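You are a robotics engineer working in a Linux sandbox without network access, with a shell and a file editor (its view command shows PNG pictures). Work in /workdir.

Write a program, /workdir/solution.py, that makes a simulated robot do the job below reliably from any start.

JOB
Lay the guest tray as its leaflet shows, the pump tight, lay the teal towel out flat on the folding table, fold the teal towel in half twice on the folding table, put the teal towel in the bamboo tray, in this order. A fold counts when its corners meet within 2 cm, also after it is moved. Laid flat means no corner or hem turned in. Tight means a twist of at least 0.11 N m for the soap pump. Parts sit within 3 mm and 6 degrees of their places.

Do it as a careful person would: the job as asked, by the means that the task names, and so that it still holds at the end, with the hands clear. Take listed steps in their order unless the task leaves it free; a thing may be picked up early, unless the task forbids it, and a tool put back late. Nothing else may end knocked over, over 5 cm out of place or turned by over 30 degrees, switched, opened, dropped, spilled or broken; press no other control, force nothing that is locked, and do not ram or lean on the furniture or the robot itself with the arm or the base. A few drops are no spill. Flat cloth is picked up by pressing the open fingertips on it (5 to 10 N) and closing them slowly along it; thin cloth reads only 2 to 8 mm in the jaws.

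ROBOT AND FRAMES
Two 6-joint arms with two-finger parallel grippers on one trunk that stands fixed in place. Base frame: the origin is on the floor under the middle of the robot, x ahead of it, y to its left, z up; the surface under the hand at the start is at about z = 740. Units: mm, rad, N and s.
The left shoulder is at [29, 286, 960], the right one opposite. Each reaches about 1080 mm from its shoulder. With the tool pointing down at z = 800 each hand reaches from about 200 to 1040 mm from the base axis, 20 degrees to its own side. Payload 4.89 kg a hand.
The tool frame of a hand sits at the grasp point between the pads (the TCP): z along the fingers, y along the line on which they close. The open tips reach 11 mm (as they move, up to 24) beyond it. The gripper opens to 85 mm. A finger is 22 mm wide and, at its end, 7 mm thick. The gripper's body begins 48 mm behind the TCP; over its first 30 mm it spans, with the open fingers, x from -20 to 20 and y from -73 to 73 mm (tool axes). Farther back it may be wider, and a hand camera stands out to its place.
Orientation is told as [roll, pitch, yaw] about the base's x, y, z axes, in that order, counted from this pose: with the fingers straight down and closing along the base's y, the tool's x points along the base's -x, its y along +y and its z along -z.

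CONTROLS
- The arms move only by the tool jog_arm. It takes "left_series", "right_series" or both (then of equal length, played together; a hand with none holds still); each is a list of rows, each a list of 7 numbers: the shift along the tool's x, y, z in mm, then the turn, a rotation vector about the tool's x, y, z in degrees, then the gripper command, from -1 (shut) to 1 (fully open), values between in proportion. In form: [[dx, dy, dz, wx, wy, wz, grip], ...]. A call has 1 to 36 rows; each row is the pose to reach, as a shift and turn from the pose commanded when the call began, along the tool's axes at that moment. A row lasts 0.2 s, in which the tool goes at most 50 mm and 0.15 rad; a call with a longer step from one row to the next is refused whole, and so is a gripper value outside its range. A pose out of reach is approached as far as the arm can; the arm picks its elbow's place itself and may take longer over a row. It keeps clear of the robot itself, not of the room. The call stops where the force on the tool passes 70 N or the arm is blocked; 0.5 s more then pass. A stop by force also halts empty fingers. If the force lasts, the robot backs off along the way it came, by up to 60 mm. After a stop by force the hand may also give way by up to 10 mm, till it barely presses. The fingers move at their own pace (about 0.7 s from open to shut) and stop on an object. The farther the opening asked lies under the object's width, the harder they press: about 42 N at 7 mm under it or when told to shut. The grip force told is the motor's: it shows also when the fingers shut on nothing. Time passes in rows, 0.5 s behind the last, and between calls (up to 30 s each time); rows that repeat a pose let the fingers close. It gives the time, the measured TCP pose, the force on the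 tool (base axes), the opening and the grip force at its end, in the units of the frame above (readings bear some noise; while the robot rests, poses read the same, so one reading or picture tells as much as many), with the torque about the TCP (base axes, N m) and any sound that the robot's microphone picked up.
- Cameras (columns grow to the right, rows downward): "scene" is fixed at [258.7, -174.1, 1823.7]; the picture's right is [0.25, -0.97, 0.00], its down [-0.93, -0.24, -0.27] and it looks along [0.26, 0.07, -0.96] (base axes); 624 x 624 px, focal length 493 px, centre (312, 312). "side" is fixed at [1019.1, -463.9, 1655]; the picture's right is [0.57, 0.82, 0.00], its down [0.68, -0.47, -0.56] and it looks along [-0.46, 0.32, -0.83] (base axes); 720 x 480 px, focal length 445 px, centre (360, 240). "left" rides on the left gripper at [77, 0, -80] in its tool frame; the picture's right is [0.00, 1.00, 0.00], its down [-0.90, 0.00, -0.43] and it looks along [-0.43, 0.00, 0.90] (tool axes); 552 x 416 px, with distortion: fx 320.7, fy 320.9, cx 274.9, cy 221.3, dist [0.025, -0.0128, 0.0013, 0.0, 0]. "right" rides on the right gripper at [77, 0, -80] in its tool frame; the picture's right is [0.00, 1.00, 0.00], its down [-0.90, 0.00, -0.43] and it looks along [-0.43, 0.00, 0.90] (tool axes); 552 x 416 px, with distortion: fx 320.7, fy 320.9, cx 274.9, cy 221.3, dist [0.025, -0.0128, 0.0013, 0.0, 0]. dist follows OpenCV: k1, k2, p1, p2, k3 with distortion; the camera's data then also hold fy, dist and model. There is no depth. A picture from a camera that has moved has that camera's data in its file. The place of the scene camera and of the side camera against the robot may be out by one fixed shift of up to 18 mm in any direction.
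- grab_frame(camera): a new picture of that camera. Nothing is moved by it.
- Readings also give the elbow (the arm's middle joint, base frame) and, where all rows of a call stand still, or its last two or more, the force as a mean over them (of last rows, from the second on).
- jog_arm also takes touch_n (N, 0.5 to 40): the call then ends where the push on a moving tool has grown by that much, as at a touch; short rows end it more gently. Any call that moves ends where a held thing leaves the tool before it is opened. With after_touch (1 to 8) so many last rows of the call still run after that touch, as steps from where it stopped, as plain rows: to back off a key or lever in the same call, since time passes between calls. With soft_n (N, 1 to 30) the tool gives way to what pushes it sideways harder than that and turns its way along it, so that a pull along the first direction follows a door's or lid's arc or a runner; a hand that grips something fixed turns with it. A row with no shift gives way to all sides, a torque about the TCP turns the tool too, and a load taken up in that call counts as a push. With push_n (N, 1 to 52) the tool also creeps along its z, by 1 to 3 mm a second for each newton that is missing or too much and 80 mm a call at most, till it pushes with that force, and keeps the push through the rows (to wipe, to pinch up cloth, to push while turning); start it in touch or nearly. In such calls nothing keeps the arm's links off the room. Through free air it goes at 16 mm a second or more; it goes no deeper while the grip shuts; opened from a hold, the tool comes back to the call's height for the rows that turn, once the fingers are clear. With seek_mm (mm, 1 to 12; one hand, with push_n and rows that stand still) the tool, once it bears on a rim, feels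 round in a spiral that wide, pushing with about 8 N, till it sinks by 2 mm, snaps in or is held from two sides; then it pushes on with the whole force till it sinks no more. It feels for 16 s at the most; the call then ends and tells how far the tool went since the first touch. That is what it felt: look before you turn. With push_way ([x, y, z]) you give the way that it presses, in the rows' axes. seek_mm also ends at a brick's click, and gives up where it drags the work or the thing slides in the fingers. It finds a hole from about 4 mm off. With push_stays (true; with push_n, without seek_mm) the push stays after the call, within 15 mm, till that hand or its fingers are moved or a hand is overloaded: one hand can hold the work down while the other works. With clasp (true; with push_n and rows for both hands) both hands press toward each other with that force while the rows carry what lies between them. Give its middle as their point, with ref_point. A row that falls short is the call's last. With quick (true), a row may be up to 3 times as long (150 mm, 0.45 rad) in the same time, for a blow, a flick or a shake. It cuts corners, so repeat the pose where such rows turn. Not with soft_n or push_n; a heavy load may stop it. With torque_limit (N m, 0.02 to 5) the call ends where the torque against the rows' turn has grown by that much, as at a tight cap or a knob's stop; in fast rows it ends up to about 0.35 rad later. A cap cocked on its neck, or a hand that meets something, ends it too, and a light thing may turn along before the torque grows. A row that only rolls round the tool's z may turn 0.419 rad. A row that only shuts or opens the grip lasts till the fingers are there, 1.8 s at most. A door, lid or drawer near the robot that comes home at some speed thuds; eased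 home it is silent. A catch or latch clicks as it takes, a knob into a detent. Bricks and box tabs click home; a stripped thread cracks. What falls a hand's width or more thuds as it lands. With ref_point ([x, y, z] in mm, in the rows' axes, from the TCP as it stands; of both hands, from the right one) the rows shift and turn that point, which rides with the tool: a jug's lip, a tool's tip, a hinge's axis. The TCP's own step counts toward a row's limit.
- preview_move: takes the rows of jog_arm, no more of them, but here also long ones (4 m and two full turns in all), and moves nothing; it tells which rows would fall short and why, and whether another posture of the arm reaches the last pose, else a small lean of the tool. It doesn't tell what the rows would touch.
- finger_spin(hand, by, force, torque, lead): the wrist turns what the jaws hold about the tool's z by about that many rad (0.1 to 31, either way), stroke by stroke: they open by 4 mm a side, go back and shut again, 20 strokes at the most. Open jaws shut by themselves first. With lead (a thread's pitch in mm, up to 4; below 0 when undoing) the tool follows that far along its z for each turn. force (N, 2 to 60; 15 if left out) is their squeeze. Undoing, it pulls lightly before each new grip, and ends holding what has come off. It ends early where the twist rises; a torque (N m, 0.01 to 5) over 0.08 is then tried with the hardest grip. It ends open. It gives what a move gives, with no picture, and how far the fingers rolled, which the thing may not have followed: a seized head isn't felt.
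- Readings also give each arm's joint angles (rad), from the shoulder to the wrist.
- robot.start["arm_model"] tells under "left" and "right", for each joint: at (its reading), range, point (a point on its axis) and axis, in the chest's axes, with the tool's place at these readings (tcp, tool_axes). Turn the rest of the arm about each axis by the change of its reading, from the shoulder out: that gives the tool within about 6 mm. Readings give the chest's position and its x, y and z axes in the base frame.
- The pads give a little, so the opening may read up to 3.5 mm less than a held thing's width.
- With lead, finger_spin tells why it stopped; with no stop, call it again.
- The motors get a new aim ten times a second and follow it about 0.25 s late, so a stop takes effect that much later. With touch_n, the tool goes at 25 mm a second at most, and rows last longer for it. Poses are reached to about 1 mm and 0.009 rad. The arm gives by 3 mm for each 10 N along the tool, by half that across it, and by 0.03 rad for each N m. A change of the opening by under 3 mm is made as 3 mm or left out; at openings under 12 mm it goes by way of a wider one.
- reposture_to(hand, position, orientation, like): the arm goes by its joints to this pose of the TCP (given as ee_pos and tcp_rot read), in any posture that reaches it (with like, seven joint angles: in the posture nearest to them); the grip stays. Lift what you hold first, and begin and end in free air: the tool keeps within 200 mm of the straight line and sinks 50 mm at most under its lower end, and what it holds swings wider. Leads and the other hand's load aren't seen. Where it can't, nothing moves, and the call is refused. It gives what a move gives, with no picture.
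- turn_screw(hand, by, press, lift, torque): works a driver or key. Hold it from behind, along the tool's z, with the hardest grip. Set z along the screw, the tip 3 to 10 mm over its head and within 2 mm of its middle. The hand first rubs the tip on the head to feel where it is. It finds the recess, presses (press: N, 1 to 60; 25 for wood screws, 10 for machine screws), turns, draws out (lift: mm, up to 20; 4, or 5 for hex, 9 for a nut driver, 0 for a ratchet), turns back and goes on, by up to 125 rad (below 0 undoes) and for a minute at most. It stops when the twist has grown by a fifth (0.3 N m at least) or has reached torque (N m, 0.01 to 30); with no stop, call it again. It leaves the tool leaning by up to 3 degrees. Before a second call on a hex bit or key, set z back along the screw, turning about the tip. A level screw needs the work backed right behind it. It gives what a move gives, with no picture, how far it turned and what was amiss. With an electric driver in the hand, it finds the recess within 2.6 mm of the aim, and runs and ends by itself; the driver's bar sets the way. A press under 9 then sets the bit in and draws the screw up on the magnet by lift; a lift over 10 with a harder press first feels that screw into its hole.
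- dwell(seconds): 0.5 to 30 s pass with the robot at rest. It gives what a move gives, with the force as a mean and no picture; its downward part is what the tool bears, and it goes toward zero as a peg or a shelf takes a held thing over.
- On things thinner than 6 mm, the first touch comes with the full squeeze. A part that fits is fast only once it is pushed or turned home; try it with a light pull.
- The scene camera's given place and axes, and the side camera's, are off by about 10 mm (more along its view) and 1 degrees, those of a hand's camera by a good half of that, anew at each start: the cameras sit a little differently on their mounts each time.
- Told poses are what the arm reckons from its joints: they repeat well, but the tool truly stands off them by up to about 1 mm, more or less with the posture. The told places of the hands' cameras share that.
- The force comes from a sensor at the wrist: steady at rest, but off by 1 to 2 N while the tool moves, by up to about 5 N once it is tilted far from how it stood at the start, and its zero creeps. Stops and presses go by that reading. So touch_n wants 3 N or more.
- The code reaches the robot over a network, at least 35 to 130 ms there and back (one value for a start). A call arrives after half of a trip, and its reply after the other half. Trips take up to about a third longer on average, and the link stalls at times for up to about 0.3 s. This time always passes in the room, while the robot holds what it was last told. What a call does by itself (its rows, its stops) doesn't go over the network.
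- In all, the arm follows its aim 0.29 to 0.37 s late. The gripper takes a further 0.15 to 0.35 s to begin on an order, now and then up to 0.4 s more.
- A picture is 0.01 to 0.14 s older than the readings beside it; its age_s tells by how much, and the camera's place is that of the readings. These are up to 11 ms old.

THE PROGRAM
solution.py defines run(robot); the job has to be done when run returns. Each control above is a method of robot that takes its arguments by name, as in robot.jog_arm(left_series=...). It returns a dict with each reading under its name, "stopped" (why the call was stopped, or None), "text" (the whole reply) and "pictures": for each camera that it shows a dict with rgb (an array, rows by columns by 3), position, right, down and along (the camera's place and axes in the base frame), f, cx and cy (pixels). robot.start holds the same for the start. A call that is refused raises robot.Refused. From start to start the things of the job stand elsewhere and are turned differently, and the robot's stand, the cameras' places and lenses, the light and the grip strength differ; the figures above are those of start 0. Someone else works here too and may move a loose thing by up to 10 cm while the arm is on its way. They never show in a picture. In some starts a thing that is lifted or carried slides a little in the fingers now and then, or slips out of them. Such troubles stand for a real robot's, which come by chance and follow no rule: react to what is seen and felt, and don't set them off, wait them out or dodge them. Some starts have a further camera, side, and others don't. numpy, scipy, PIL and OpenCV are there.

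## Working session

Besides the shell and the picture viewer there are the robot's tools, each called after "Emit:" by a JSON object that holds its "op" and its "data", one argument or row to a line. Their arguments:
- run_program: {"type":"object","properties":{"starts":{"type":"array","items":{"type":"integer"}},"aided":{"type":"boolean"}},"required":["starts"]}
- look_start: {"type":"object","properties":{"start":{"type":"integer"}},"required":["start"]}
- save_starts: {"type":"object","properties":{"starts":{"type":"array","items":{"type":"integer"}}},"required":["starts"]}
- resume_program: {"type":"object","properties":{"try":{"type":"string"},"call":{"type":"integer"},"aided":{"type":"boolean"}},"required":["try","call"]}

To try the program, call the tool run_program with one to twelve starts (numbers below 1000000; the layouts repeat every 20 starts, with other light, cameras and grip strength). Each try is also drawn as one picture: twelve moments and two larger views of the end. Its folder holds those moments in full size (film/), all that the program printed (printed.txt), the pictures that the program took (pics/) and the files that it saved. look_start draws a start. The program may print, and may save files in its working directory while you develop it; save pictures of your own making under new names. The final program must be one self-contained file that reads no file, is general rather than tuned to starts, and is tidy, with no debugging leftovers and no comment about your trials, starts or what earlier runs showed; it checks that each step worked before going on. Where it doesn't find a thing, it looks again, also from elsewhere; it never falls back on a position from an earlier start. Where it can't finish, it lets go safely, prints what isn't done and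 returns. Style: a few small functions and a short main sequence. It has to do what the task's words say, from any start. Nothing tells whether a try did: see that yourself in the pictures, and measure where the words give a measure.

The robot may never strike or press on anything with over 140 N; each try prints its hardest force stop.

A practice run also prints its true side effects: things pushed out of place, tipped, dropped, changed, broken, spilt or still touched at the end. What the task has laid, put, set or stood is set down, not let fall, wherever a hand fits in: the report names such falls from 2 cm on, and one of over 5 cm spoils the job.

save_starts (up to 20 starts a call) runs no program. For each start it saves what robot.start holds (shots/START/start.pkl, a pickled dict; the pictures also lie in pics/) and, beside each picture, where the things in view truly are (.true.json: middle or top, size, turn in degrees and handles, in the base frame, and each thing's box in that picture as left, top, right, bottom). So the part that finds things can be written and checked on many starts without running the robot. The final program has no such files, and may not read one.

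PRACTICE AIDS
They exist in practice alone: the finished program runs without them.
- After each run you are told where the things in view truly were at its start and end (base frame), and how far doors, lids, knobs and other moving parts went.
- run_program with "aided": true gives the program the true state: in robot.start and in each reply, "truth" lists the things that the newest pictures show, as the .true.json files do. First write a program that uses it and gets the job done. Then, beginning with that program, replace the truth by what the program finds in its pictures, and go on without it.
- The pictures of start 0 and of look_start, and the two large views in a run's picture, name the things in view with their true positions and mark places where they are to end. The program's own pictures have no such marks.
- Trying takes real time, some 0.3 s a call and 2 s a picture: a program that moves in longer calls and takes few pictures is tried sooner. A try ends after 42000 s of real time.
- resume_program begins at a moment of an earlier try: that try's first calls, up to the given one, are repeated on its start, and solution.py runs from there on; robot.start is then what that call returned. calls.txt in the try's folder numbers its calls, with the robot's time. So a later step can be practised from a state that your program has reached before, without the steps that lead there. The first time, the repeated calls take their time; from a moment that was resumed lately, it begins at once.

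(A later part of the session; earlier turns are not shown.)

```bash
cd /workdir; cat src/f_parts.py src/g_pump.py
```

```text
# ---------------------------------------------------------------- bottle, dish and soap

Part = namedtuple("Part", "shape place rim grip")
BOTTLE_PART = Part(BOTTLE, (110.9, 60, 5), 15, 62)
DISH_PART = Part(DISH, (110.9, -42, 5), 15, 34)
SOAP_PART = Part(SOAP, (110.9, -42, 27), 5, 30)
ABOVE = TABLE + 120


def far_limit(rig):
    """How far ahead the table is free of the leaflet."""
    return rig.places[TRAY.name][0] + 175


def free_spot(rig, hands):
    """The roomiest spot of bare table that these hands reach."""
    cells = np.insert(CELLS, 2, CLEAR + 50, axis=2)
    spare = np.min([spare_reach(hand, cells) for hand in hands], 0)
    worth = room(rig.bare) - 0.03 * abs(CELLS[..., 1]) + np.minimum(spare - 20, 0) - 0.5 * (CELLS[..., 0] - far_limit(rig) + 110).clip(0)
    return CELLS[np.unravel_index(worth.argmax(), worth.shape)]


def let_go(rig, hand):
    rig.grip(hand, min(85, rig.width(hand) + 16))
    rig.move(hand, at(rig.position(hand), max(rig.position(hand)[2] + 60, CLEAR)))


def set_aside(rig, hand, tipped=False):
    """Puts what the hand holds on a free spot that both hands reach, tipped over toward the camera's side up if asked."""
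    spot = free_spot(rig, HANDS)
    axes = tool_axes(SIDE[hand] * np.pi / 2, 1.1) if tipped else tool_axes(rig.yaw(hand))
    position = at(spot - 35 * axes[:2, 2], ABOVE)
    rig.travel(hand, position, axes)
    rig.move(hand, at(position, TABLE + 10), touch_n=4)
    let_go(rig, hand)
    return at(spot, TABLE)


def free_hands(rig):
    """Sets down whatever is still held, and lifts both hands clear."""
    for hand in HANDS:
        try:
            if rig.opening[hand] == 0 and rig.width(hand) > 2:
                set_aside(rig, hand)
        except (Trouble, rig.robot.Refused):
            pass
        let_go(rig, hand)


def squeeze(rig, hand, width):
    """Shuts the fingers on a thing of this width."""
    if abs(rig.grip(hand, 0) - width + 1) > 3:
        note("width", rig.width(hand), width)
        rig.grip(hand, min(85, width + 20))
        raise Trouble("the fingers did not close on the thing")


def close_on(rig, hand, position, axes, width):
    """Lowers the open hand round a thing of this width and grips it."""
    rig.opening[hand] = min(85, width + 22)
    rig.travel(hand, position - max(45, ABOVE - position[2]) * axes[:, 2], axes)
    if rig.move(hand, position, axes, touch_n=6):
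        raise Trouble("the fingers met something on their way down")
    rig.settle(hand, position, axes)
    squeeze(rig, hand, width)


def insert(rig, hand, part):
    """Lowers the held part into its place, feeling for it if it meets the rim."""
    tray = rig.places[TRAY.name]
    seat, axes = placed(part.place, tray) + UP * part.grip, tool_axes(tray[3] + np.pi / 2)
    rig.travel(hand, at(seat, CLEAR), axes)
    rig.move(hand, seat + UP * (part.rim + 25), axes)
    if not rig.move(hand, seat + UP * (part.rim + 3), axes, touch_n=6):
        rig.settle(hand, seat + UP * (part.rim + 3), axes, part.grip)
        rig.shift(hand, -UP * (part.rim + 12), touch_n=6)
    note("inserted", part.shape.name, rig.position(hand) - seat)
    if part.rim > 10 and rig.position(hand)[2] > seat[2] + 7:
        rig.steps(hand, np.zeros((3, 6)), push_n=10, seek_mm=4)
        note("sought", rig.position(hand) - seat, rig.state["stopped"])
    if rig.position(hand)[2] > seat[2] + 12:
        rig.move(hand, at(seat, CLEAR))
        rig.places[part.shape.name] = np.r_[set_aside(rig, hand), tray[3]]
        raise Trouble(f"the {part.shape.name} did not go into its place")
    rig.places[part.shape.name] = np.r_[placed(part.place, tray), tray[3]]
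    let_go(rig, hand)


def is_seated(rig, part):
    tray = view_tray(rig)
    showing = part.shape._replace(size=np.subtract(part.shape.size, UP * part.rim))
    goal = np.r_[placed(part.place, tray) + UP * part.rim, tray[3]]
    pose, share = fit_pose(close_views(rig, "right", goal[:3] + UP * showing.size[2]), showing, goal, 1)
    note("seated", part.shape.name, (pose - goal) * [1, 1, 1, 57.3], share)
    rig.places[part.shape.name] = (pose + goal) / 2 - np.r_[UP * part.rim, 0]
    return share > 0.5 and norm(pose[:2] - goal[:2]) < 2.5 and pose[2] < goal[2] + 6 and abs(pose[3] - goal[3]) < 0.08


def carrier(point):
    """The hand that takes a thing from point: the right one if it reaches that far."""
    return "right" if spare_reach("right", at(point, CLEAR)) > 10 else "left"


def pick_part(rig, part):
    pose, hand = locate(rig, part.shape, carrier)
    pose[3] = wrap(pose[3], np.pi / 2 if part.shape is BOTTLE else np.pi)
    close_on(rig, hand, pose[:3] + UP * part.grip, tool_axes(pose[3] + np.pi / 2), part.shape.size[0])
    rig.move(hand, at(pose, CLEAR))
    return hand, pose


def lay_part(rig, part):
    """Brings a part to its place in the bamboo tray, by way of the table if neither hand reaches both."""
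    view_tray(rig)
    hand, pose = pick_part(rig, part)
    if spare_reach(hand, at(placed(part.place, rig.places[TRAY.name]), CLEAR)) < 10:
        rig.places[part.shape.name] = np.r_[set_aside(rig, hand), pose[3]]
        hand, _ = pick_part(rig, part)
    insert(rig, hand, part)
    if not is_seated(rig, part):
        raise Trouble(f"the {part.shape.name} does not sit in its place")


# ---------------------------------------------------------------- mounting the pump

COLLAR, COLLAR_WIDTH = 76.0, 30.0
TIP_IN_STAND, TIP_ON_NECK = TABLE + 14, TABLE + 37


def neck(rig):
    return rig.places[BOTTLE.name][:3]


def round_views(rig, hand, target, distance):
    return [rig.glance(hand, target, distance, yaw) for yaw in (0, -1, 1)]


def pump_on_bottle(rig):
    place = placed(BOTTLE_PART.place, view_tray(rig))
    pump, value = standing_pump(round_views(rig, "right", at(place, TABLE + 110), 200), place, TIP_ON_NECK - 5, 8)
    note("on bottle", pump.tip - place, np.degrees(wrap(bearing(pump.spout) - rig.places[TRAY.name][3] - np.pi)), value)
    rig.places[BOTTLE.name][:2] = (pump.tip[:2] + place[:2]) / 2 if value > 0.38 else place[:2]
    return pump if value > 0.38 else None


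def check_standing(rig, pump):
    """Looks closely with the hand that reaches the pump and, if possible, the bottle too."""
    hand = max(HANDS, key=lambda each: min(spare_reach(each, at(point, CLEAR + 30)) for point in (pump.tip, neck(rig))))
    hand = hand if spare_reach(hand, at(pump.tip, CLEAR + 30)) > 0 else OTHER[hand]
    return hand, *standing_pump(round_views(rig, hand, pump.tip + UP * 80, 200), pump.tip, TIP_IN_STAND, 15)


def check_lying(rig, pump, limit):
    """Looks closely from above and from both sides."""
    middle = pump.tip + 40 * pump.axis
    hand = "left" if spare_reach("left", at(middle, CLEAR)) > 40 else "right"
    views = [rig.glance(hand, middle, 250, bearing(pump.axis) + quarter * np.pi / 2, lean)
             for quarter, lean in ((1, -0.3), (0, 0.15), (-1, -0.3))]
    return hand, *lying_pump(views, middle, limit)


def find_pump(rig):
    """The loose pump, standing or lying, and the hand that is to take it."""
    limit = far_limit(rig)
    for spot in lookouts(rig.places["pump"]):
        views = round_views(rig, nearer_hand(spot), spot, 400)
        pump, value = standing_pump(views, spot, TIP_IN_STAND, 150)
        note("standing", pump.tip, pump.spout, value)
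        if value > 0.38 and norm(pump.tip[:2] - neck(rig)[:2]) > 40:
            hand, pump, value = check_standing(rig, pump)
            note("close", pump.tip, pump.spout, value)
            if value > 0.45:
                return pump, hand
        pump, value = lying_pump(views, spot, limit)
        note("lying", pump.tip, pump.axis, value)
        if value > 0.35:
            hand, pump, value = check_lying(rig, pump, limit)
            note("close", pump.tip, pump.axis, value)
            if value > 0.55:
                return pump, hand
    raise Trouble("the pump is not to be seen")


def grip_collar(rig, hand, pump):
    close_on(rig, hand, pump.tip + UP * COLLAR, tool_axes(wrap(bearing(pump.spout), np.pi)), COLLAR_WIDTH)


def grip_lying(rig, hand, pump):
    """Grips the lying pump by its collar or else by its tube, wherever the fingers get well past it."""
    axes = tool_axes(bearing(pump.axis))
    for needed, (along, width) in product((7, 2), ((58, COLLAR_WIDTH), (30, 5), (10, 5))):
        point = pump.tip + along * pump.axis
        low = at(point, max(point[2] - 15, TABLE + 1) + tip_reach(width))
        rig.opening[hand] = width + 13
        rig.travel(hand, at(low, ABOVE), axes)
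        touched = rig.move(hand, low, axes, touch_n=4)
        depth = point[2] + tip_reach(width) - rig.position(hand)[2]
        note("lying grip", along, touched, depth)
        if depth > needed:
            rig.shift(hand, UP * (1 + touched))
            squeeze(rig, hand, width)
            return width


def offer(rig, pump):
    """The left hand tilts the pump's head up toward the right shoulder; gives the pump as it then is."""
    own = np.array([pump.tip - rig.position("left"), pump.axis, pump.spout]) @ rig.axes("left")
    own[:2, 1] = 0
    axes = tool_axes(-2.3, np.arcsin(pump.axis[2]) / 2 - np.pi / 4)
    rig.travel("left", at(free_spot(rig, HANDS), TABLE + 160) - axes @ (own[0] + COLLAR * own[1]), axes)
    tip, axis, spout = own @ rig.axes("left").T
    return Pump(rig.position("left") + tip, unit(axis), spout)


def hand_over(rig, pump):
    """The right hand takes the collar from the left one, crosswise, with its camera on the spout's side."""
    collar, front = pump.tip + COLLAR * pump.axis, rig.axes("left")[:, 1]
    front = front * np.sign(front @ pump.spout)
    axes = np.c_[front, np.cross(front, pump.axis), -pump.axis]
    rig.opening["right"] = COLLAR_WIDTH + 20
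    rig.fly("right", collar + 55 * pump.axis, axes)
    rig.settle("right", collar + 55 * pump.axis, axes)
    try:
        if rig.move("right", collar, axes, touch_n=6):
            note("met", (rig.position("right") - collar) @ axes, rig.force("right") @ axes)
            raise Trouble("the right hand met something at the pump")
        rig.settle("right", collar, axes)
        squeeze(rig, "right", COLLAR_WIDTH)
    except Trouble:
        rig.shift("right", 120 * pump.axis)
        raise
    note("handed", rig.force("left"), rig.force("right"))
    rig.grip("left", COLLAR_WIDTH + 14)
    rig.shift("left", -70 * rig.axes("left")[:, 2])
    return pump.spout @ rig.axes("right")


def take_pump(rig):
    """Gets the pump's collar into a hand that reaches the bottle; gives the hand and the spout's way in the tool's axes."""
    for _ in range(4):
        pump, hand = find_pump(rig)
        rig.places["pump"] = pump.tip
        if pump.axis is UP:
            grip_collar(rig, hand, pump)
            rig.shift(hand, UP * 70)
            if spare_reach(hand, at(neck(rig), CLEAR + 20)) > 5:
                return hand, pump.spout @ rig.axes(hand)
            rig.places["pump"] = set_aside(rig, hand, tipped=True)
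            continue
        width = grip_lying(rig, hand, pump)
        if width is None:
            raise Trouble("the fingers find no room round the pump")
        if hand == "left" and width == COLLAR_WIDTH:
            return "right", hand_over(rig, offer(rig, pump))
        rig.places["pump"] = set_aside(rig, hand)
    raise Trouble("no hand gets the pump to the bottle")


def drop_in(rig, hand, axes):
    """Lowers the pump's tube into the bottle and its collar onto the neck."""
    seat = at(neck(rig), TIP_ON_NECK + COLLAR)
    rig.travel(hand, seat + UP * 90, axes)
    for x, y in ((0, 0), (4, 0), (-4, 0), (0, 4), (0, -4), (8, 0), (-8, 0), (12, 0), (-12, 0)):
        over = seat + axes @ [x, y, -72]
        rig.move(hand, over, axes)
        rig.settle(hand, over, axes, COLLAR)
        touched = rig.shift(hand, -UP * 32, touch_n=3)
        note("drop", x, y, touched, rig.position(hand) - seat)
        if not touched:
            break
        rig.move(hand, at(rig.position(hand), over[2]))
    else:
        rig.places["pump"] = set_aside(rig, hand, tipped=True)
        raise Trouble("the pump's tube did not go into the bottle")
    if not rig.move(hand, seat + UP * 16, touch_n=4):
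        rig.settle(hand, seat + UP * 16, axes, 25)
        rig.shift(hand, -UP * 24, touch_n=3, pace=1.5)
    note("dropped", rig.position(hand) - seat, rig.force(hand))


def twist(rig, hand, angle):
    """Turns the held collar clockwise by angle; tells whether it became tight on the way."""
    goal, rest = rig.yaw(hand) - angle, rig.twisting(hand)
    turns = np.linspace(0, np.degrees(angle), int(abs(angle) / 0.12) + 2)[1:]
    if rig.steps(hand, np.outer(turns, [0, 0, 0, 0, 0, 1]), push_n=4, torque_limit=0.13 if angle > 0 else 0.6):
        while rig.yaw(hand) > goal:
            rig.steps(hand, [[0, 0, 0, 0, 0, 3]] * 3)
            note("twist", np.degrees(rig.yaw(hand) - goal), rig.twisting(hand), rest)
            if rig.twisting(hand) - rest > 0.17:
                return True
    return False


def turn_collar(rig, hand, strokes):
    """Turns the held collar by these angles, gripping it anew in between; gives the turn at which it was tight, or 0."""
    place, turned = at(neck(rig), TIP_ON_NECK + COLLAR + 1), 0
    for stroke in strokes:
        if turned:
            axes = tool_axes(rig.yaw(hand) + stroke)
            rig.grip(hand, 85)
            rig.move(hand, place, axes)
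            rig.settle(hand, place, axes)
            squeeze(rig, hand, COLLAR_WIDTH)
        yaw = rig.yaw(hand)
        tight = twist(rig, hand, stroke)
        turned += yaw - rig.yaw(hand)
        note("stroke", np.degrees(turned), rig.position(hand) - place, rig.twisting(hand), tight)
        if tight:
            return turned
    return 0


def screw_on(rig, hand, spout):
    """Sets the pump on the neck, turns it back till it sits, then screws it down; tells whether it became tight."""
    yaw = np.clip(rig.places[TRAY.name][3] + bearing(spout), -1.2, 0.8)
    rig.places["pump"] = neck(rig)
    drop_in(rig, hand, tool_axes(yaw - 1))
    try:
        twist(rig, hand, -1)
        note("sought", rig.position(hand) - neck(rig), rig.force(hand), 0)
        return turn_collar(rig, hand, [np.pi / 2] + 6 * [np.pi]) > 3.5 * np.pi
    finally:
        let_go(rig, hand)


def unscrew(rig, pump):
    """Takes the pump off the bottle again; gives the hand and the spout's way in the tool's axes."""
    grip_collar(rig, "right", pump)
    spout = pump.spout @ rig.axes("right")
    turn_collar(rig, "right", [-np.pi / 2] + 4 * [-np.pi])
    rig.shift("right", UP * 75)
    return "right", spout


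def mount_pump(rig):
    """Screws the pump tight on the bottle, with its spout over the tray's large compartment."""
    pump = pump_on_bottle(rig) if norm(rig.places["pump"][:2] - neck(rig)[:2]) < 100 else None
    for _ in range(3):
        tight = screw_on(rig, *(unscrew(rig, pump) if pump else take_pump(rig)))
        pump = pump_on_bottle(rig)
        if tight and pump and pump.spout[:2] @ heading(rig.places[TRAY.name][3]) < -np.cos(0.1):
            break
    if not (tight and pump):
        raise Trouble("the pump is not tight on the bottle")
```

```bash
cd /workdir; cat src/h_outline.py src/i_cloth.py src/j_towel.py; cat dev/e7.py dev/rec.py dev/dbg.py
```

```text
# ---------------------------------------------------------------- seeing the towel

Tip = namedtuple("Tip", "point way angle")
SHEET = 300.0


def teal(view):
    """A level that is above zero where the picture shows the towel."""
    tint = tints(view)
    tint -= table_tint(tint[view.clear])
    return np.minimum(-0.27 - tint[..., 0], tint[..., 1] + 0.2)


def footprint(views, cells, height):
    """The largest patch of cells that is teal in all the pictures that show it, and the cells that are shown."""
    level = np.full(cells.shape[:2], np.inf)
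    for view in views:
        pixels = view.project(np.insert(cells, 2, TABLE + height, axis=2))
        level = np.where(view.sample(view.clear, pixels) > 0.99, np.minimum(level, view.sample(teal(view), pixels)), level)
    labels, count = ndimage.label(ndimage.binary_opening((level > 0) & (level < np.inf), iterations=2))
    patch = labels == 1 + np.argmax(np.bincount(labels.ravel(), minlength=count + 2)[1:])
    return ndimage.binary_fill_holes(patch), level < np.inf


def border(patch, cells):
    """The patch's outline, anticlockwise, as points 2 mm apart."""
    contour = max(cv2.findContours(np.uint8(patch), cv2.RETR_EXTERNAL, cv2.CHAIN_APPROX_NONE)[0], key=len)[:, 0]
    points = ndimage.gaussian_filter1d(cells[contour[:, 1], contour[:, 0]], 1.5, axis=0, mode="wrap")
    points = points[::int(np.sign(cv2.contourArea(np.float32(points), True)))]
    along = np.cumsum(norm(points - np.roll(points, 1, 0), axis=1))
    return np.array([np.interp(np.arange(0, along[-1], 2), along, each, period=along[-1]) for each in points.T]).T


def area(outline):
    return cv2.contourArea(np.float32(outline))


def tips(outline):
    """The outline's sharp points, each with the way in which it points and its angle."""
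    ahead, behind = (np.roll(outline, steps, 0) - outline for steps in (-18, 18))
    angle = (bearing(behind.T) - bearing(ahead.T)) % (2 * np.pi)
    sharp = np.flatnonzero((angle == ndimage.minimum_filter1d(angle, 21, mode="wrap")) & (angle < 2.35))
    return [Tip(outline[k], -unit(unit(ahead[k]) + unit(behind[k])), angle[k]) for k in sharp]


def pair_poses(middle, z, gap, angle=0.0):
    """The hands on either side of middle, with their cameras outward."""
    return {hand: (at(middle + SIDE[hand] * gap / 2 * across(heading(angle)), z), tool_axes(angle - SIDE[hand] * np.pi / 2))
            for hand in HANDS}


def see_towel(rig, height=4.0):
    """The towel's outline from both hand cameras; looks over the whole table if need be."""
    for _ in range(4):
        middle = rig.places["towel"]
        rig.opening = {hand: 85.0 for hand in HANDS}
        rig.follow({hand: (at(rig.position(hand), max(rig.position(hand)[2], CLEAR)), None) for hand in HANDS},
                   pair_poses(middle, TABLE + 420, 280))
        cells = table_grid(middle, 330, 1.5)
        patch, shown = footprint([rig.look(hand) for hand in HANDS], cells, height)
        if patch.sum() < 4000:
            patch, cells = footprint(overview(rig), CELLS, 20)[0], CELLS
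            rig.places["towel"] = cells[patch].mean(0) if patch.any() else middle
            continue
        rig.places["towel"] = cells[patch].mean(0)
        if ndimage.binary_erosion(shown, iterations=3)[patch].all() and norm(rig.places["towel"] - middle) < 90:
            return border(patch, cells)
    raise Trouble("the towel is not to be seen")


def work_spot(rig):
    """The middle of the widest free square of table that both hands reach; notes where the table is free."""
    towel = footprint(overview(rig), CELLS, 10)[0]
    if towel.any():
        rig.places["towel"] = CELLS[towel].mean(0)
    rig.free = room(ndimage.binary_fill_holes(ndimage.binary_closing(rig.bare | (towel & (rig.free > 0)), iterations=5)))
    spare = np.min([spare_reach(hand, np.insert(CELLS, 2, CLEAR, axis=2)) for hand in HANDS], 0)
    worth = ndimage.distance_transform_cdt(rig.free) * CELL + np.minimum(spare - 145, 0)
    worth = ndimage.gaussian_filter(worth - 2 * (CELLS[..., 0] - far_limit(rig) + 150).clip(0), 12)
    return CELLS[np.unravel_index(worth.argmax(), worth.shape)]


def room_at(rig, points):
    """How far the nearest of these points is from whatever else stands on the table, or from its edge."""
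    return ndimage.map_coordinates(rig.free, ((points - CELLS[0, 0]) / CELL).T, order=1).min()


def square_of(outline):
    """The middle, side lengths and heading of the smallest rectangle round the outline."""
    middle, sides, angle = cv2.minAreaRect(np.float32(outline))
    quarters = round(angle / 90)
    return np.array(middle), np.roll(sides, quarters), np.radians(angle - 90 * quarters)


def corners(outline):
    """The outline's outermost points: near right, far right, far left, near left."""
    angle = square_of(outline)[2]
    return np.array([outline[np.argmax(outline @ heading(angle + eighth * np.pi / 4))] for eighth in (-3, -1, 1, 3)])


def top_corner(view, guess, ways, height, depth=100):
    """The corner of the topmost layer near guess, and the corner of the whole pile; ways point outward along the hems."""
    span = np.arange(-depth, 40, 0.5)
    own = np.stack(np.meshgrid(span, span, indexing="ij"), -1)
    pixels = view.project(np.insert(guess + own @ ways, 2, TABLE + height, axis=2))
    towel = (view.sample(teal(view), pixels) > 0) & (view.sample(view.clear, pixels) > 0.99)
    grey = np.log(view.sample(view.rgb, pixels).mean(2) + 10)
    sharp = ndimage.gaussian_gradient_magnitude(grey - ndimage.gaussian_filter(grey, 6), 1.4)
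    faces = ndimage.label(ndimage.minimum_filter(towel & (sharp < 4.5 * np.median(sharp[towel])), 11))[0]
    inner = np.bincount(faces[:80, :80].ravel(), minlength=2)[1:]
    if inner.max() < 500:
        raise Trouble("the towel's corner is not to be seen")
    face = own[faces == 1 + inner.argmax()]
    top = face[face.sum(1).argmax()] + 4.5
    return guess + top @ ways, guess + own[ndimage.minimum_filter(towel, 5) & (own > top - 25).all(2)].max(0) @ ways


# ---------------------------------------------------------------- handling cloth

Grip = namedtuple("Grip", "tip point yaw level")


def shifted(poses, way):
    return {hand: (position + way, axes) for hand, (position, axes) in poses.items()}


def raised(rig, hands, z):
    return {hand: (at(rig.position(hand), z), None) for hand in hands}


def set_jaws(rig, hands, opening, wait=0, **options):
    """Opens or shuts these hands together, after standing still for wait rows."""
    rows = {hand + "_series": [[0] * 6 + [width / 42.5 - 1] for width in [rig.opening[hand]] * wait + [opening] * 2]
            for hand in hands}
    rig.opening.update({hand: opening for hand in hands})
    rig.jog(**rows, **options)


def pinch(rig, poses, opening):
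    """Presses the open fingertips on the cloth under these poses, shuts them and lifts a little."""
    if len(poses) == 1:
        rig.park(OTHER[next(iter(poses))])
    rig.opening.update({hand: opening for hand in poses})
    rig.follow(*({hand: (at(position, z), axes) for hand, (position, axes) in poses.items()} for z in (CLEAR + 30, TABLE + 75)))
    for hand, (position, axes) in poses.items():
        if norm(rig.position(hand) - at(position, TABLE + 75)) > 12:
            raise Trouble("the arm does not get there")
        rig.move(hand, at(position, TABLE + 5), axes, touch_n=4)
    set_jaws(rig, poses, 0, wait=2, push_n=7)
    note("pinched", [(rig.position(hand)[2], rig.width(hand)) for hand in poses])
    if min(rig.width(hand) for hand in poses) < 1.5:
        raise Trouble("the fingers did not get the cloth")


def release(rig, hands, opening):
    set_jaws(rig, hands, opening, wait=2)
    rig.follow(raised(rig, hands, CLEAR), pace=20)


def drop_cloth(rig):
    """Lowers whatever cloth the hands still hold onto the table, and lets go."""
    hands = [hand for hand in HANDS if rig.opening[hand] == 0]
    if hands:
        rig.follow({hand: (at(rig.position(hand), min(rig.position(hand)[2], TABLE + 90)), None) for hand in hands}, touch_n=8)
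        release(rig, hands, 55)


def lay(rig, poses, way, hang):
    """Draws the cloth, which hangs down by hang, along way onto the table, till the hands are at poses; lets go."""
    run = next((run for run in range(hang + 25, 0, -10) if all(
        spare_reach(hand, position + at(-way * run, hang + 40)) > 5 for hand, (position, _) in poses.items())), 0)
    rig.follow(shifted(poses, at(-way * run, hang + 40)), pace=30)
    rig.follow(shifted(poses, at(-way * (run - 15), hang + 5)), shifted(poses, at(-way * 15, 10)), poses, pace=20)
    release(rig, poses, 55)


def hand_fits(rig, point, yaw):
    """Whether the fingers find free table at point, and the hand keeps clear of the bottle and its pump."""
    axes = tool_axes(yaw)[:2, :2].T
    fingers, hull = np.array(list(product((-13, 13), (-32, 32)))), np.array([[0, 0], [85, 0], [0, 50], [0, -50]])
    return room_at(rig, point + fingers @ axes) > 4 and norm(point + hull @ axes - neck(rig)[:2], axis=1).min() > 62


def tip_grips(rig, pair):
    """For each hand its tip, where and at what yaw it pinches, and its yaw beside the other hand; None if one does not fit."""
    pair = sorted(pair, key=lambda tip: -tip.point[1])
    angle, grips = bearing(pair[0].point - pair[1].point) - np.pi / 2, {}
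    for hand, tip, level in [(hand, tip, side * SIDE[hand] * np.pi / 2) for hand, tip in zip(HANDS, pair) for side in (1, -1)]:
        point, yaw = tip.point - 15 * tip.way, wrap(bearing(tip.way) + np.pi / 2, np.pi, level + angle)
        if abs(yaw - swing(hand, point)) < 2.8 and spare_reach(hand, at(point, CLEAR)) > 30 and hand_fits(rig, point, yaw):
            grips[hand] = Grip(tip, point, yaw, level)
    return grips if len(grips) == 2 and norm(pair[0].point - pair[1].point) > 215 else None


def pair_worth(grips):
    """How much the two tips look like neighbouring corners."""
    pair = [grips[hand].tip for hand in HANDS]
    line = pair[0].point - pair[1].point
    slants = [np.arccos(np.clip(sign * unit(line) @ tip.way, -1, 1)) for sign, tip in zip((1, -1), pair)]
    return -abs(norm(line) - 295) / 30 - sum(abs(slant - np.pi / 4) for slant in slants) - sum(abs(tip.angle - 1.6) for tip in pair)


def stretch(rig):
    """Parts the hands till the cloth between them is taut; gives their distance."""
    way = unit(rig.position("left") - rig.position("right"))
    middle = (rig.position("left") + rig.position("right")) / 2
    rig.follow({hand: (middle + SIDE[hand] * 190 * way, None) for hand in HANDS}, touch_n=4)
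    return norm(rig.position("left") - rig.position("right"))


def spread(rig, spot, grips):
    """Lifts the towel by two tips, stretches it between them and lays it on the work spot."""
    pinch(rig, {hand: (grip.point, tool_axes(grip.yaw)) for hand, grip in grips.items()}, 45)
    rig.follow(raised(rig, HANDS, TABLE + 380), pace=25)
    rig.follow({hand: (at(spot + [0, SIDE[hand] * 105], TABLE + 380), tool_axes(grips[hand].level)) for hand in HANDS}, pace=30)
    gap = stretch(rig) - 4
    note("stretched", gap, [rig.width(hand) for hand in HANDS])
    slant, hang, ahead = (0.8, 210, 0) if gap > 310 else (0, 280, 124)
    way = heading(slant) * np.sign(across(grips["right"].point - grips["left"].point) @ sum(grip.tip.way for grip in grips.values()))
    lay(rig, {hand: (position, tool_axes(grips[hand].level + slant))
              for hand, (position, _) in pair_poses(spot + ahead * way, TABLE + 30, min(gap, 365), slant).items()}, way, hang)


def draw_out(rig, spot, outline):
    """Lifts the towel with one hand, as near to its edge as the hand fits, and draws it out aslant over the work spot."""
    middle = outline.mean(0)
    points = [middle + share * (tip.point - middle) for share in (0.85, 0.6) for tip in sorted(tips(outline), key=lambda tip: tip.angle)]
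    point = next((point for point in points if hand_fits(rig, point, 0)), middle)
    hand = nearer_hand(point)
    way = heading(-SIDE[hand] * 0.75 * np.pi)
    pinch(rig, {hand: (point, tool_axes())}, 45)
    rig.follow(raised(rig, [hand], TABLE + 450), pace=25)
    lay(rig, {hand: (at(spot + 140 * way, TABLE + 40), tool_axes(-SIDE[hand] * np.pi / 4))}, way, 360)


# ---------------------------------------------------------------- flattening, folding and laying in the towel

SHEAR = 10.0
UNROLL = {"left": 14.0, "right": 19.0, "both layers": 19.0}


def sides_of(outline):
    ends = corners(outline)
    return norm(np.roll(ends, -1, 0) - ends, axis=1)


def spread_of(points):
    return max(norm(a - b) for a, b in combinations(points, 2))


def is_flat(rig, outline):
    """Whether the towel lies open, squarely and on nothing but the table."""
    ends = corners(outline)
    sharp = sum(tip.angle < 2.08 and norm(ends - tip.point, axis=1).min() < 8 for tip in tips(outline))
    skew = abs(norm(ends[0] - ends[2]) - norm(ends[1] - ends[3]))
    inner = outline + [8, 0]
    note("flat?", sharp, sides_of(outline), area(outline) / SHEET ** 2, skew, square_of(outline)[2], room_at(rig, inner))
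    return (sharp == 4 and sides_of(outline).min() > 0.94 * SHEET and area(outline) > 0.96 * SHEET ** 2 and skew < 25
            and abs(square_of(outline)[2]) < 0.2 and room_at(rig, inner) > 3)


def flatten(rig, spot):
    """Lifts and lays the towel, each time by the tips most like two corners, till it lies flat."""
    for lift in range(15):
        outline = see_towel(rig)
        if is_flat(rig, outline):
            return outline
        choices = list(filter(None, (tip_grips(rig, pair) for pair in combinations(tips(outline), 2))))
        try:
            if choices and (lift % 5 < 4 or area(outline) > 0.7 * SHEET ** 2):
                grips = max(choices, key=pair_worth)
                record(rig, outline, pair=[tuple(g.tip) for g in grips.values()], act=2)
                spread(rig, spot, grips)
            else:
                record(rig, outline, act=1)
                draw_out(rig, spot, outline)
        except Trouble as trouble:
            note("trouble", trouble)
            drop_cloth(rig)
    raise Trouble("the towel does not come to lie flat")


def edge_poses(points, way, ahead, z, roll):
    """The hands at points moved along way, closing along way, their fingertips trailing by roll."""
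    axes = turn(roll * at(across(way), 0)) @ tool_axes(bearing(way) - np.pi / 2 + np.pi * (len(points) > 1))
    return {hand: (at(point + ahead * way, TABLE + z), axes) for hand, point in points.items()}


def lift_edge(rig, grips, way, roll, opening):
    """Scoops up an edge at grips and carries it most of the way over; gives the hands' pictures from there."""
    pinch(rig, edge_poses(grips, way, 0, 0, roll), opening)
    rig.follow(*(edge_poses(grips, way, ahead, z, 0) for ahead, z in ((10, 70), (60, 110), (120, 130), (185, 100))), pace=15)
    return shot(rig, "B", grips, way=way, grips=grips)


def land_edge(rig, goals, way, z):
    """Lets go of the held edge low over goals, from where it unrolls along way."""
    rig.follow(edge_poses(goals, way, -20, z + 25, 0.2), edge_poses(goals, way, 0, z, 0.3), pace=15)
    shot(rig, "C", goals, way=way, goals=goals)
    set_jaws(rig, goals, 75, wait=2)
    shot(rig, "D", goals)
    rig.follow(raised(rig, goals, CLEAR), pace=20)


def fold_toward(rig, outline):
    """Brings the far hem onto the near one; gives the lower and the upper corners on both sides.

    The upper layer is sheared to the left by half of what it gains as the inner layer of the next fold.
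    """
    near_right, far_right, far_left, near_left = corners(outline)
    far, near = {"left": far_left, "right": far_right}, {"left": near_left, "right": near_right}
    way = -heading(square_of(outline)[2])
    views = lift_edge(rig, {hand: far[hand] + 13 * way + SIDE[hand] * 20 * across(way) for hand in HANDS}, way, -0.06, 45)
    ways = {hand: np.array([way, -SIDE[hand] * across(way)]) for hand in HANDS}
    lower = {hand: top_corner(views[hand], near[hand] - 15 * way, ways[hand], 6, 50)[0] for hand in HANDS}
    left = unit(lower["left"] - lower["right"])
    middle, way = (lower["left"] + lower["right"]) / 2, across(left)
    half = (norm(far_left - far_right) + norm(lower["left"] - lower["right"])) / 4 - 20
    land_edge(rig, {hand: middle + (SHEAR + SIDE[hand] * half) * left - (13 + UNROLL[hand]) * way for hand in HANDS}, way, 50)
    rig.opening = {hand: 85.0 for hand in HANDS}
    rig.follow(pair_poses(middle - 20 * way, TABLE + 130, 155, bearing(-way)))
    views = shot(rig, "top", HANDS, lower=lower)
    return lower, {hand: top_corner(views[hand], lower[hand], ways[hand], 13)[0] for hand in HANDS}


def fold_across(rig, lower, upper):
    """Brings the right end onto the left one; gives the four corners from the bottom up, and the pile's corner."""
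    start, end = ((lower[side] + upper[side]) / 2 for side in ("right", "left"))
    way = unit(end - start)
    ways = np.array([across(way), way])
    grip = start - 69 * across(way) + (19 + (lower["right"] - start) @ way) * way
    view = lift_edge(rig, {"right": grip}, way, -0.17, 55)["right"]
    moved = top_corner(view, upper["left"] - 30 * way, ways, 13, 50)[0] - upper["left"]
    end = end + moved
    land_edge(rig, {"right": grip + end - start - (2 * (grip - start) @ way + UNROLL["both layers"]) * way}, way, 53)
    rig.opening["right"] = 85
    rig.move("right", *view_pose(at(end - 25 * way - 25 * across(way), TABLE + 15), 230, bearing(way) - np.pi / 2, 0.2))
    top, pile = top_corner(shot(rig, "top", ["right"], moved=moved)["right"], end, ways, 25)
    third = top + (upper["right"] - lower["right"]) @ ways.T * [1, -1] @ ways + 21 * way
    return np.array([lower["left"] + moved, upper["left"] + moved, third, top]), (pile - top) @ ways.T


def lay_in(rig, outline):
    """Draws the folded towel by its spine over the tray's rim into the large compartment."""
    tray = view_tray(rig)
    near_right, far_right, far_left, near_left = corners(outline)
    way = across(unit(far_right - near_right))
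    pinch(rig, edge_poses({"right": (near_right + far_right) / 2}, way, 16, 0, -0.17), 60)
    rig.follow(raised(rig, ["right"], TABLE + 80), pace=20)
    path = [(-46, 135, 78), (-46, -45, 72), (-46, -62, 45)]
    rig.follow(*({"right": (placed(point, tray), tool_axes(tray[3]))} for point in path), pace=20)
    release(rig, ["right"], 60)
    return tray

SHOTS=[]
def shot(rig,tag,hands,**k):
    views={h:rig.look(h) for h in hands}
    SHOTS.append(dict(tag=rig.stage+tag,cycle=rig.cycle,tw=rig.tw,t=rig.state['time_s'],pos={h:rig.position(h) for h in HANDS},axes={h:rig.axes(h) for h in HANDS},width={h:rig.width(h) for h in HANDS},
        views={h:(v.told,v.mount.copy(),v.focal,v.centre,cv2.imencode('.png',np.uint8(v.rgb))[1],np.packbits(v.clear)) for h,v in views.items()},**k))
    pickle.dump(SHOTS,open('shots.pkl','wb'))
    return views

def run(robot):
    rig=Rig(robot)
    attempt(rig,survey,tries=2)
    for rig.cycle in range(8):
        if rig.state['time_s']>700: break
        try:
            rig.spot=spot=work_spot(rig); note('spot',spot,room_at(rig,spot[None])); np.save('free.npy',rig.free)
            o=flatten(rig,spot); record(rig,o,act='flat')
            rig.stage='1'; lower,upper=fold_toward(rig,o); record(rig,o,act='fold1',cycle=rig.cycle,lower=lower,upper=upper)
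            rig.stage='2'; pile,gap=fold_across(rig,lower,upper); rig.places['towel']=pile[0]+[70,-70]
            o=see_towel(rig,14); record(rig,o,act='fold2',cycle=rig.cycle,pile=pile,gap=gap); note('spread',spread_of(pile),gap)
            rig.stage='3'; tray=lay_in(rig,o); c=placed([-46,0,20],tray); rig.places['towel']=c[:2]
            rig.glance('right',placed([-85,40,20],tray),250,tray[3],0.2); v=shot(rig,'top',['right'],tray=tray)
            rig.glance('right',c,330,tray[3],0.1); v=shot(rig,'all',['right'],tray=tray)
            cells=table_grid(c,200,1.5); o=border(footprint(v.values(),cells,18)[0],cells); record(rig,o,act='tray',cycle=rig.cycle)
            if rig.state['time_s']>700: break
            p=np.array(rig.tw['own_corners']); p=p[p[:,2].argmax(),:2]; p=p+unit(c[:2]-p)*25
            pinch(rig,{'right':(p,tool_axes(tray[3]))},45); rig.follow(raised(rig,['right'],TABLE+450),pace=25); way=heading(0.75*np.pi)
            lay(rig,{'right':(at(spot+140*way,TABLE+40),tool_axes(np.pi/4))},way,360); rig.places['towel']=spot
        except (Trouble,robot.Refused) as t:
            note('trouble',t); drop_cloth(rig)

DATA=[]
_look=Rig.look
def look(rig,hand):
    r=rig.robot.grab_frame(camera=hand); t=r.get('truth') or []
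    rig.tw=next((x for x in (t['things'] if isinstance(t,dict) else t) if x['name']=='teal towel'),getattr(rig,'tw',None))
    v=View(r['pictures'][hand],rig.mount[hand],shut=rig.width(hand)<40); rig.views=getattr(rig,'views',[])[-1:]+[v]
    return v
Rig.look=look
def record(rig,outline,**k):
    spot=outline.mean(0) if k.get('act')=='tray' else rig.spot; cells=table_grid(spot,300,1.5); ims=[]
    for v in rig.views:
        px=v.project(np.insert(cells,2,TABLE+4,axis=2)); ims.append(np.uint8(v.sample(v.rgb,px)*(v.sample(v.clear,px)>0.99)[...,None]))
    DATA.append(dict(outline=outline,spot=spot,tw=rig.tw,ims=ims,t=rig.state['time_s'],**k)); pickle.dump(DATA,open('data.pkl','wb'))
    DATA[-1]['views']=[(v.told,v.mount.copy(),v.focal,v.centre,np.uint8(v.rgb)) for v in rig.views]
    pickle.dump(DATA,open('data.pkl','wb'))
    note('seen',k.get('act'),'open',rig.tw['lies_open'],'top',rig.tw['top_z'],'sides',np.round(sides_of(outline)),np.array(rig.tw['own_corners']).astype(int).tolist())


# ---- development aids
import pickle
def log(*a):
    with open('log.txt','a') as f: print(*[np.round(x,2).tolist() if isinstance(x,(np.ndarray,float,np.floating)) else x for x in a],file=f)
def st(rig,h,tag=''):
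    l=rig.state; log(tag,h,'t',l['time_s'],l[h+'_ee_pos'],l[h+'_tcp_rot'],'F',l[h+'_wrist_force'],'T',l[h+'_ft_torque'],'w',l[h+'_gripper_width'],l[h+'_grasp_force'],(l['stopped'] or '')[:90],{k:v for k,v in l.items() if 'sound' in k or 'heard' in k} or '')
TRUTH={}
def truth(rig,cam='scene'):
    r=rig.robot.grab_frame(camera=cam); t=r.get('truth') or []
    for x in (t['things'] if isinstance(t,dict) else t):
        if 'centre' in x: TRUTH[x['name']]=x
    return TRUTH
def tpose(t): return np.array([*t['centre'][:2],t['foot_top_z'][0],np.radians(t['yaw']+90)])
def tshow(rig,*names,cam='scene'):
    truth(rig,cam)
    for n in names: log('  truth',n,{k:v for k,v in TRUTH.get(n,{}).items() if k not in('name','size','box')})
RIG=[]
def note(*a): log('%6.1f'%RIG[0].state['time_s'],*a)
_init=Rig.__init__
def _i(s,r): _init(s,r); RIG[:]=[s]
Rig.__init__=_i
def tbrief(rig,*names,cam='scene'):
    truth(rig,cam)
    for n in names:
        t=TRUTH.get(n)
        if t: log('   truth',n,t['centre'],'yaw',t['yaw']+90,'tilt',t.get('tilt'),t['foot_top_z'])
_note=note
def note(*a):
    _note(*a)
    if a[0] in ('stroke','dropped') or (a[0]=='sought' and len(a)>3):
        rig=RIG[0]; h=min(HANDS,key=lambda h:rig.position(h)[2]); truth(rig,h); t=TRUTH['soap pump']; b=TRUTH['square soap bottle']
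        log('       pump',np.round(np.array(t['centre'][:2])+8.5*heading(np.radians(t['yaw']+90))-b['centre'][:2],0),'yaw',wrap(t['yaw']-b['yaw'],360),'tilt',t['tilt'],t['foot_top_z'],'bottle',b['centre'],np.round(rig.position(h)[:2]-b['centre'][:2],1))
```

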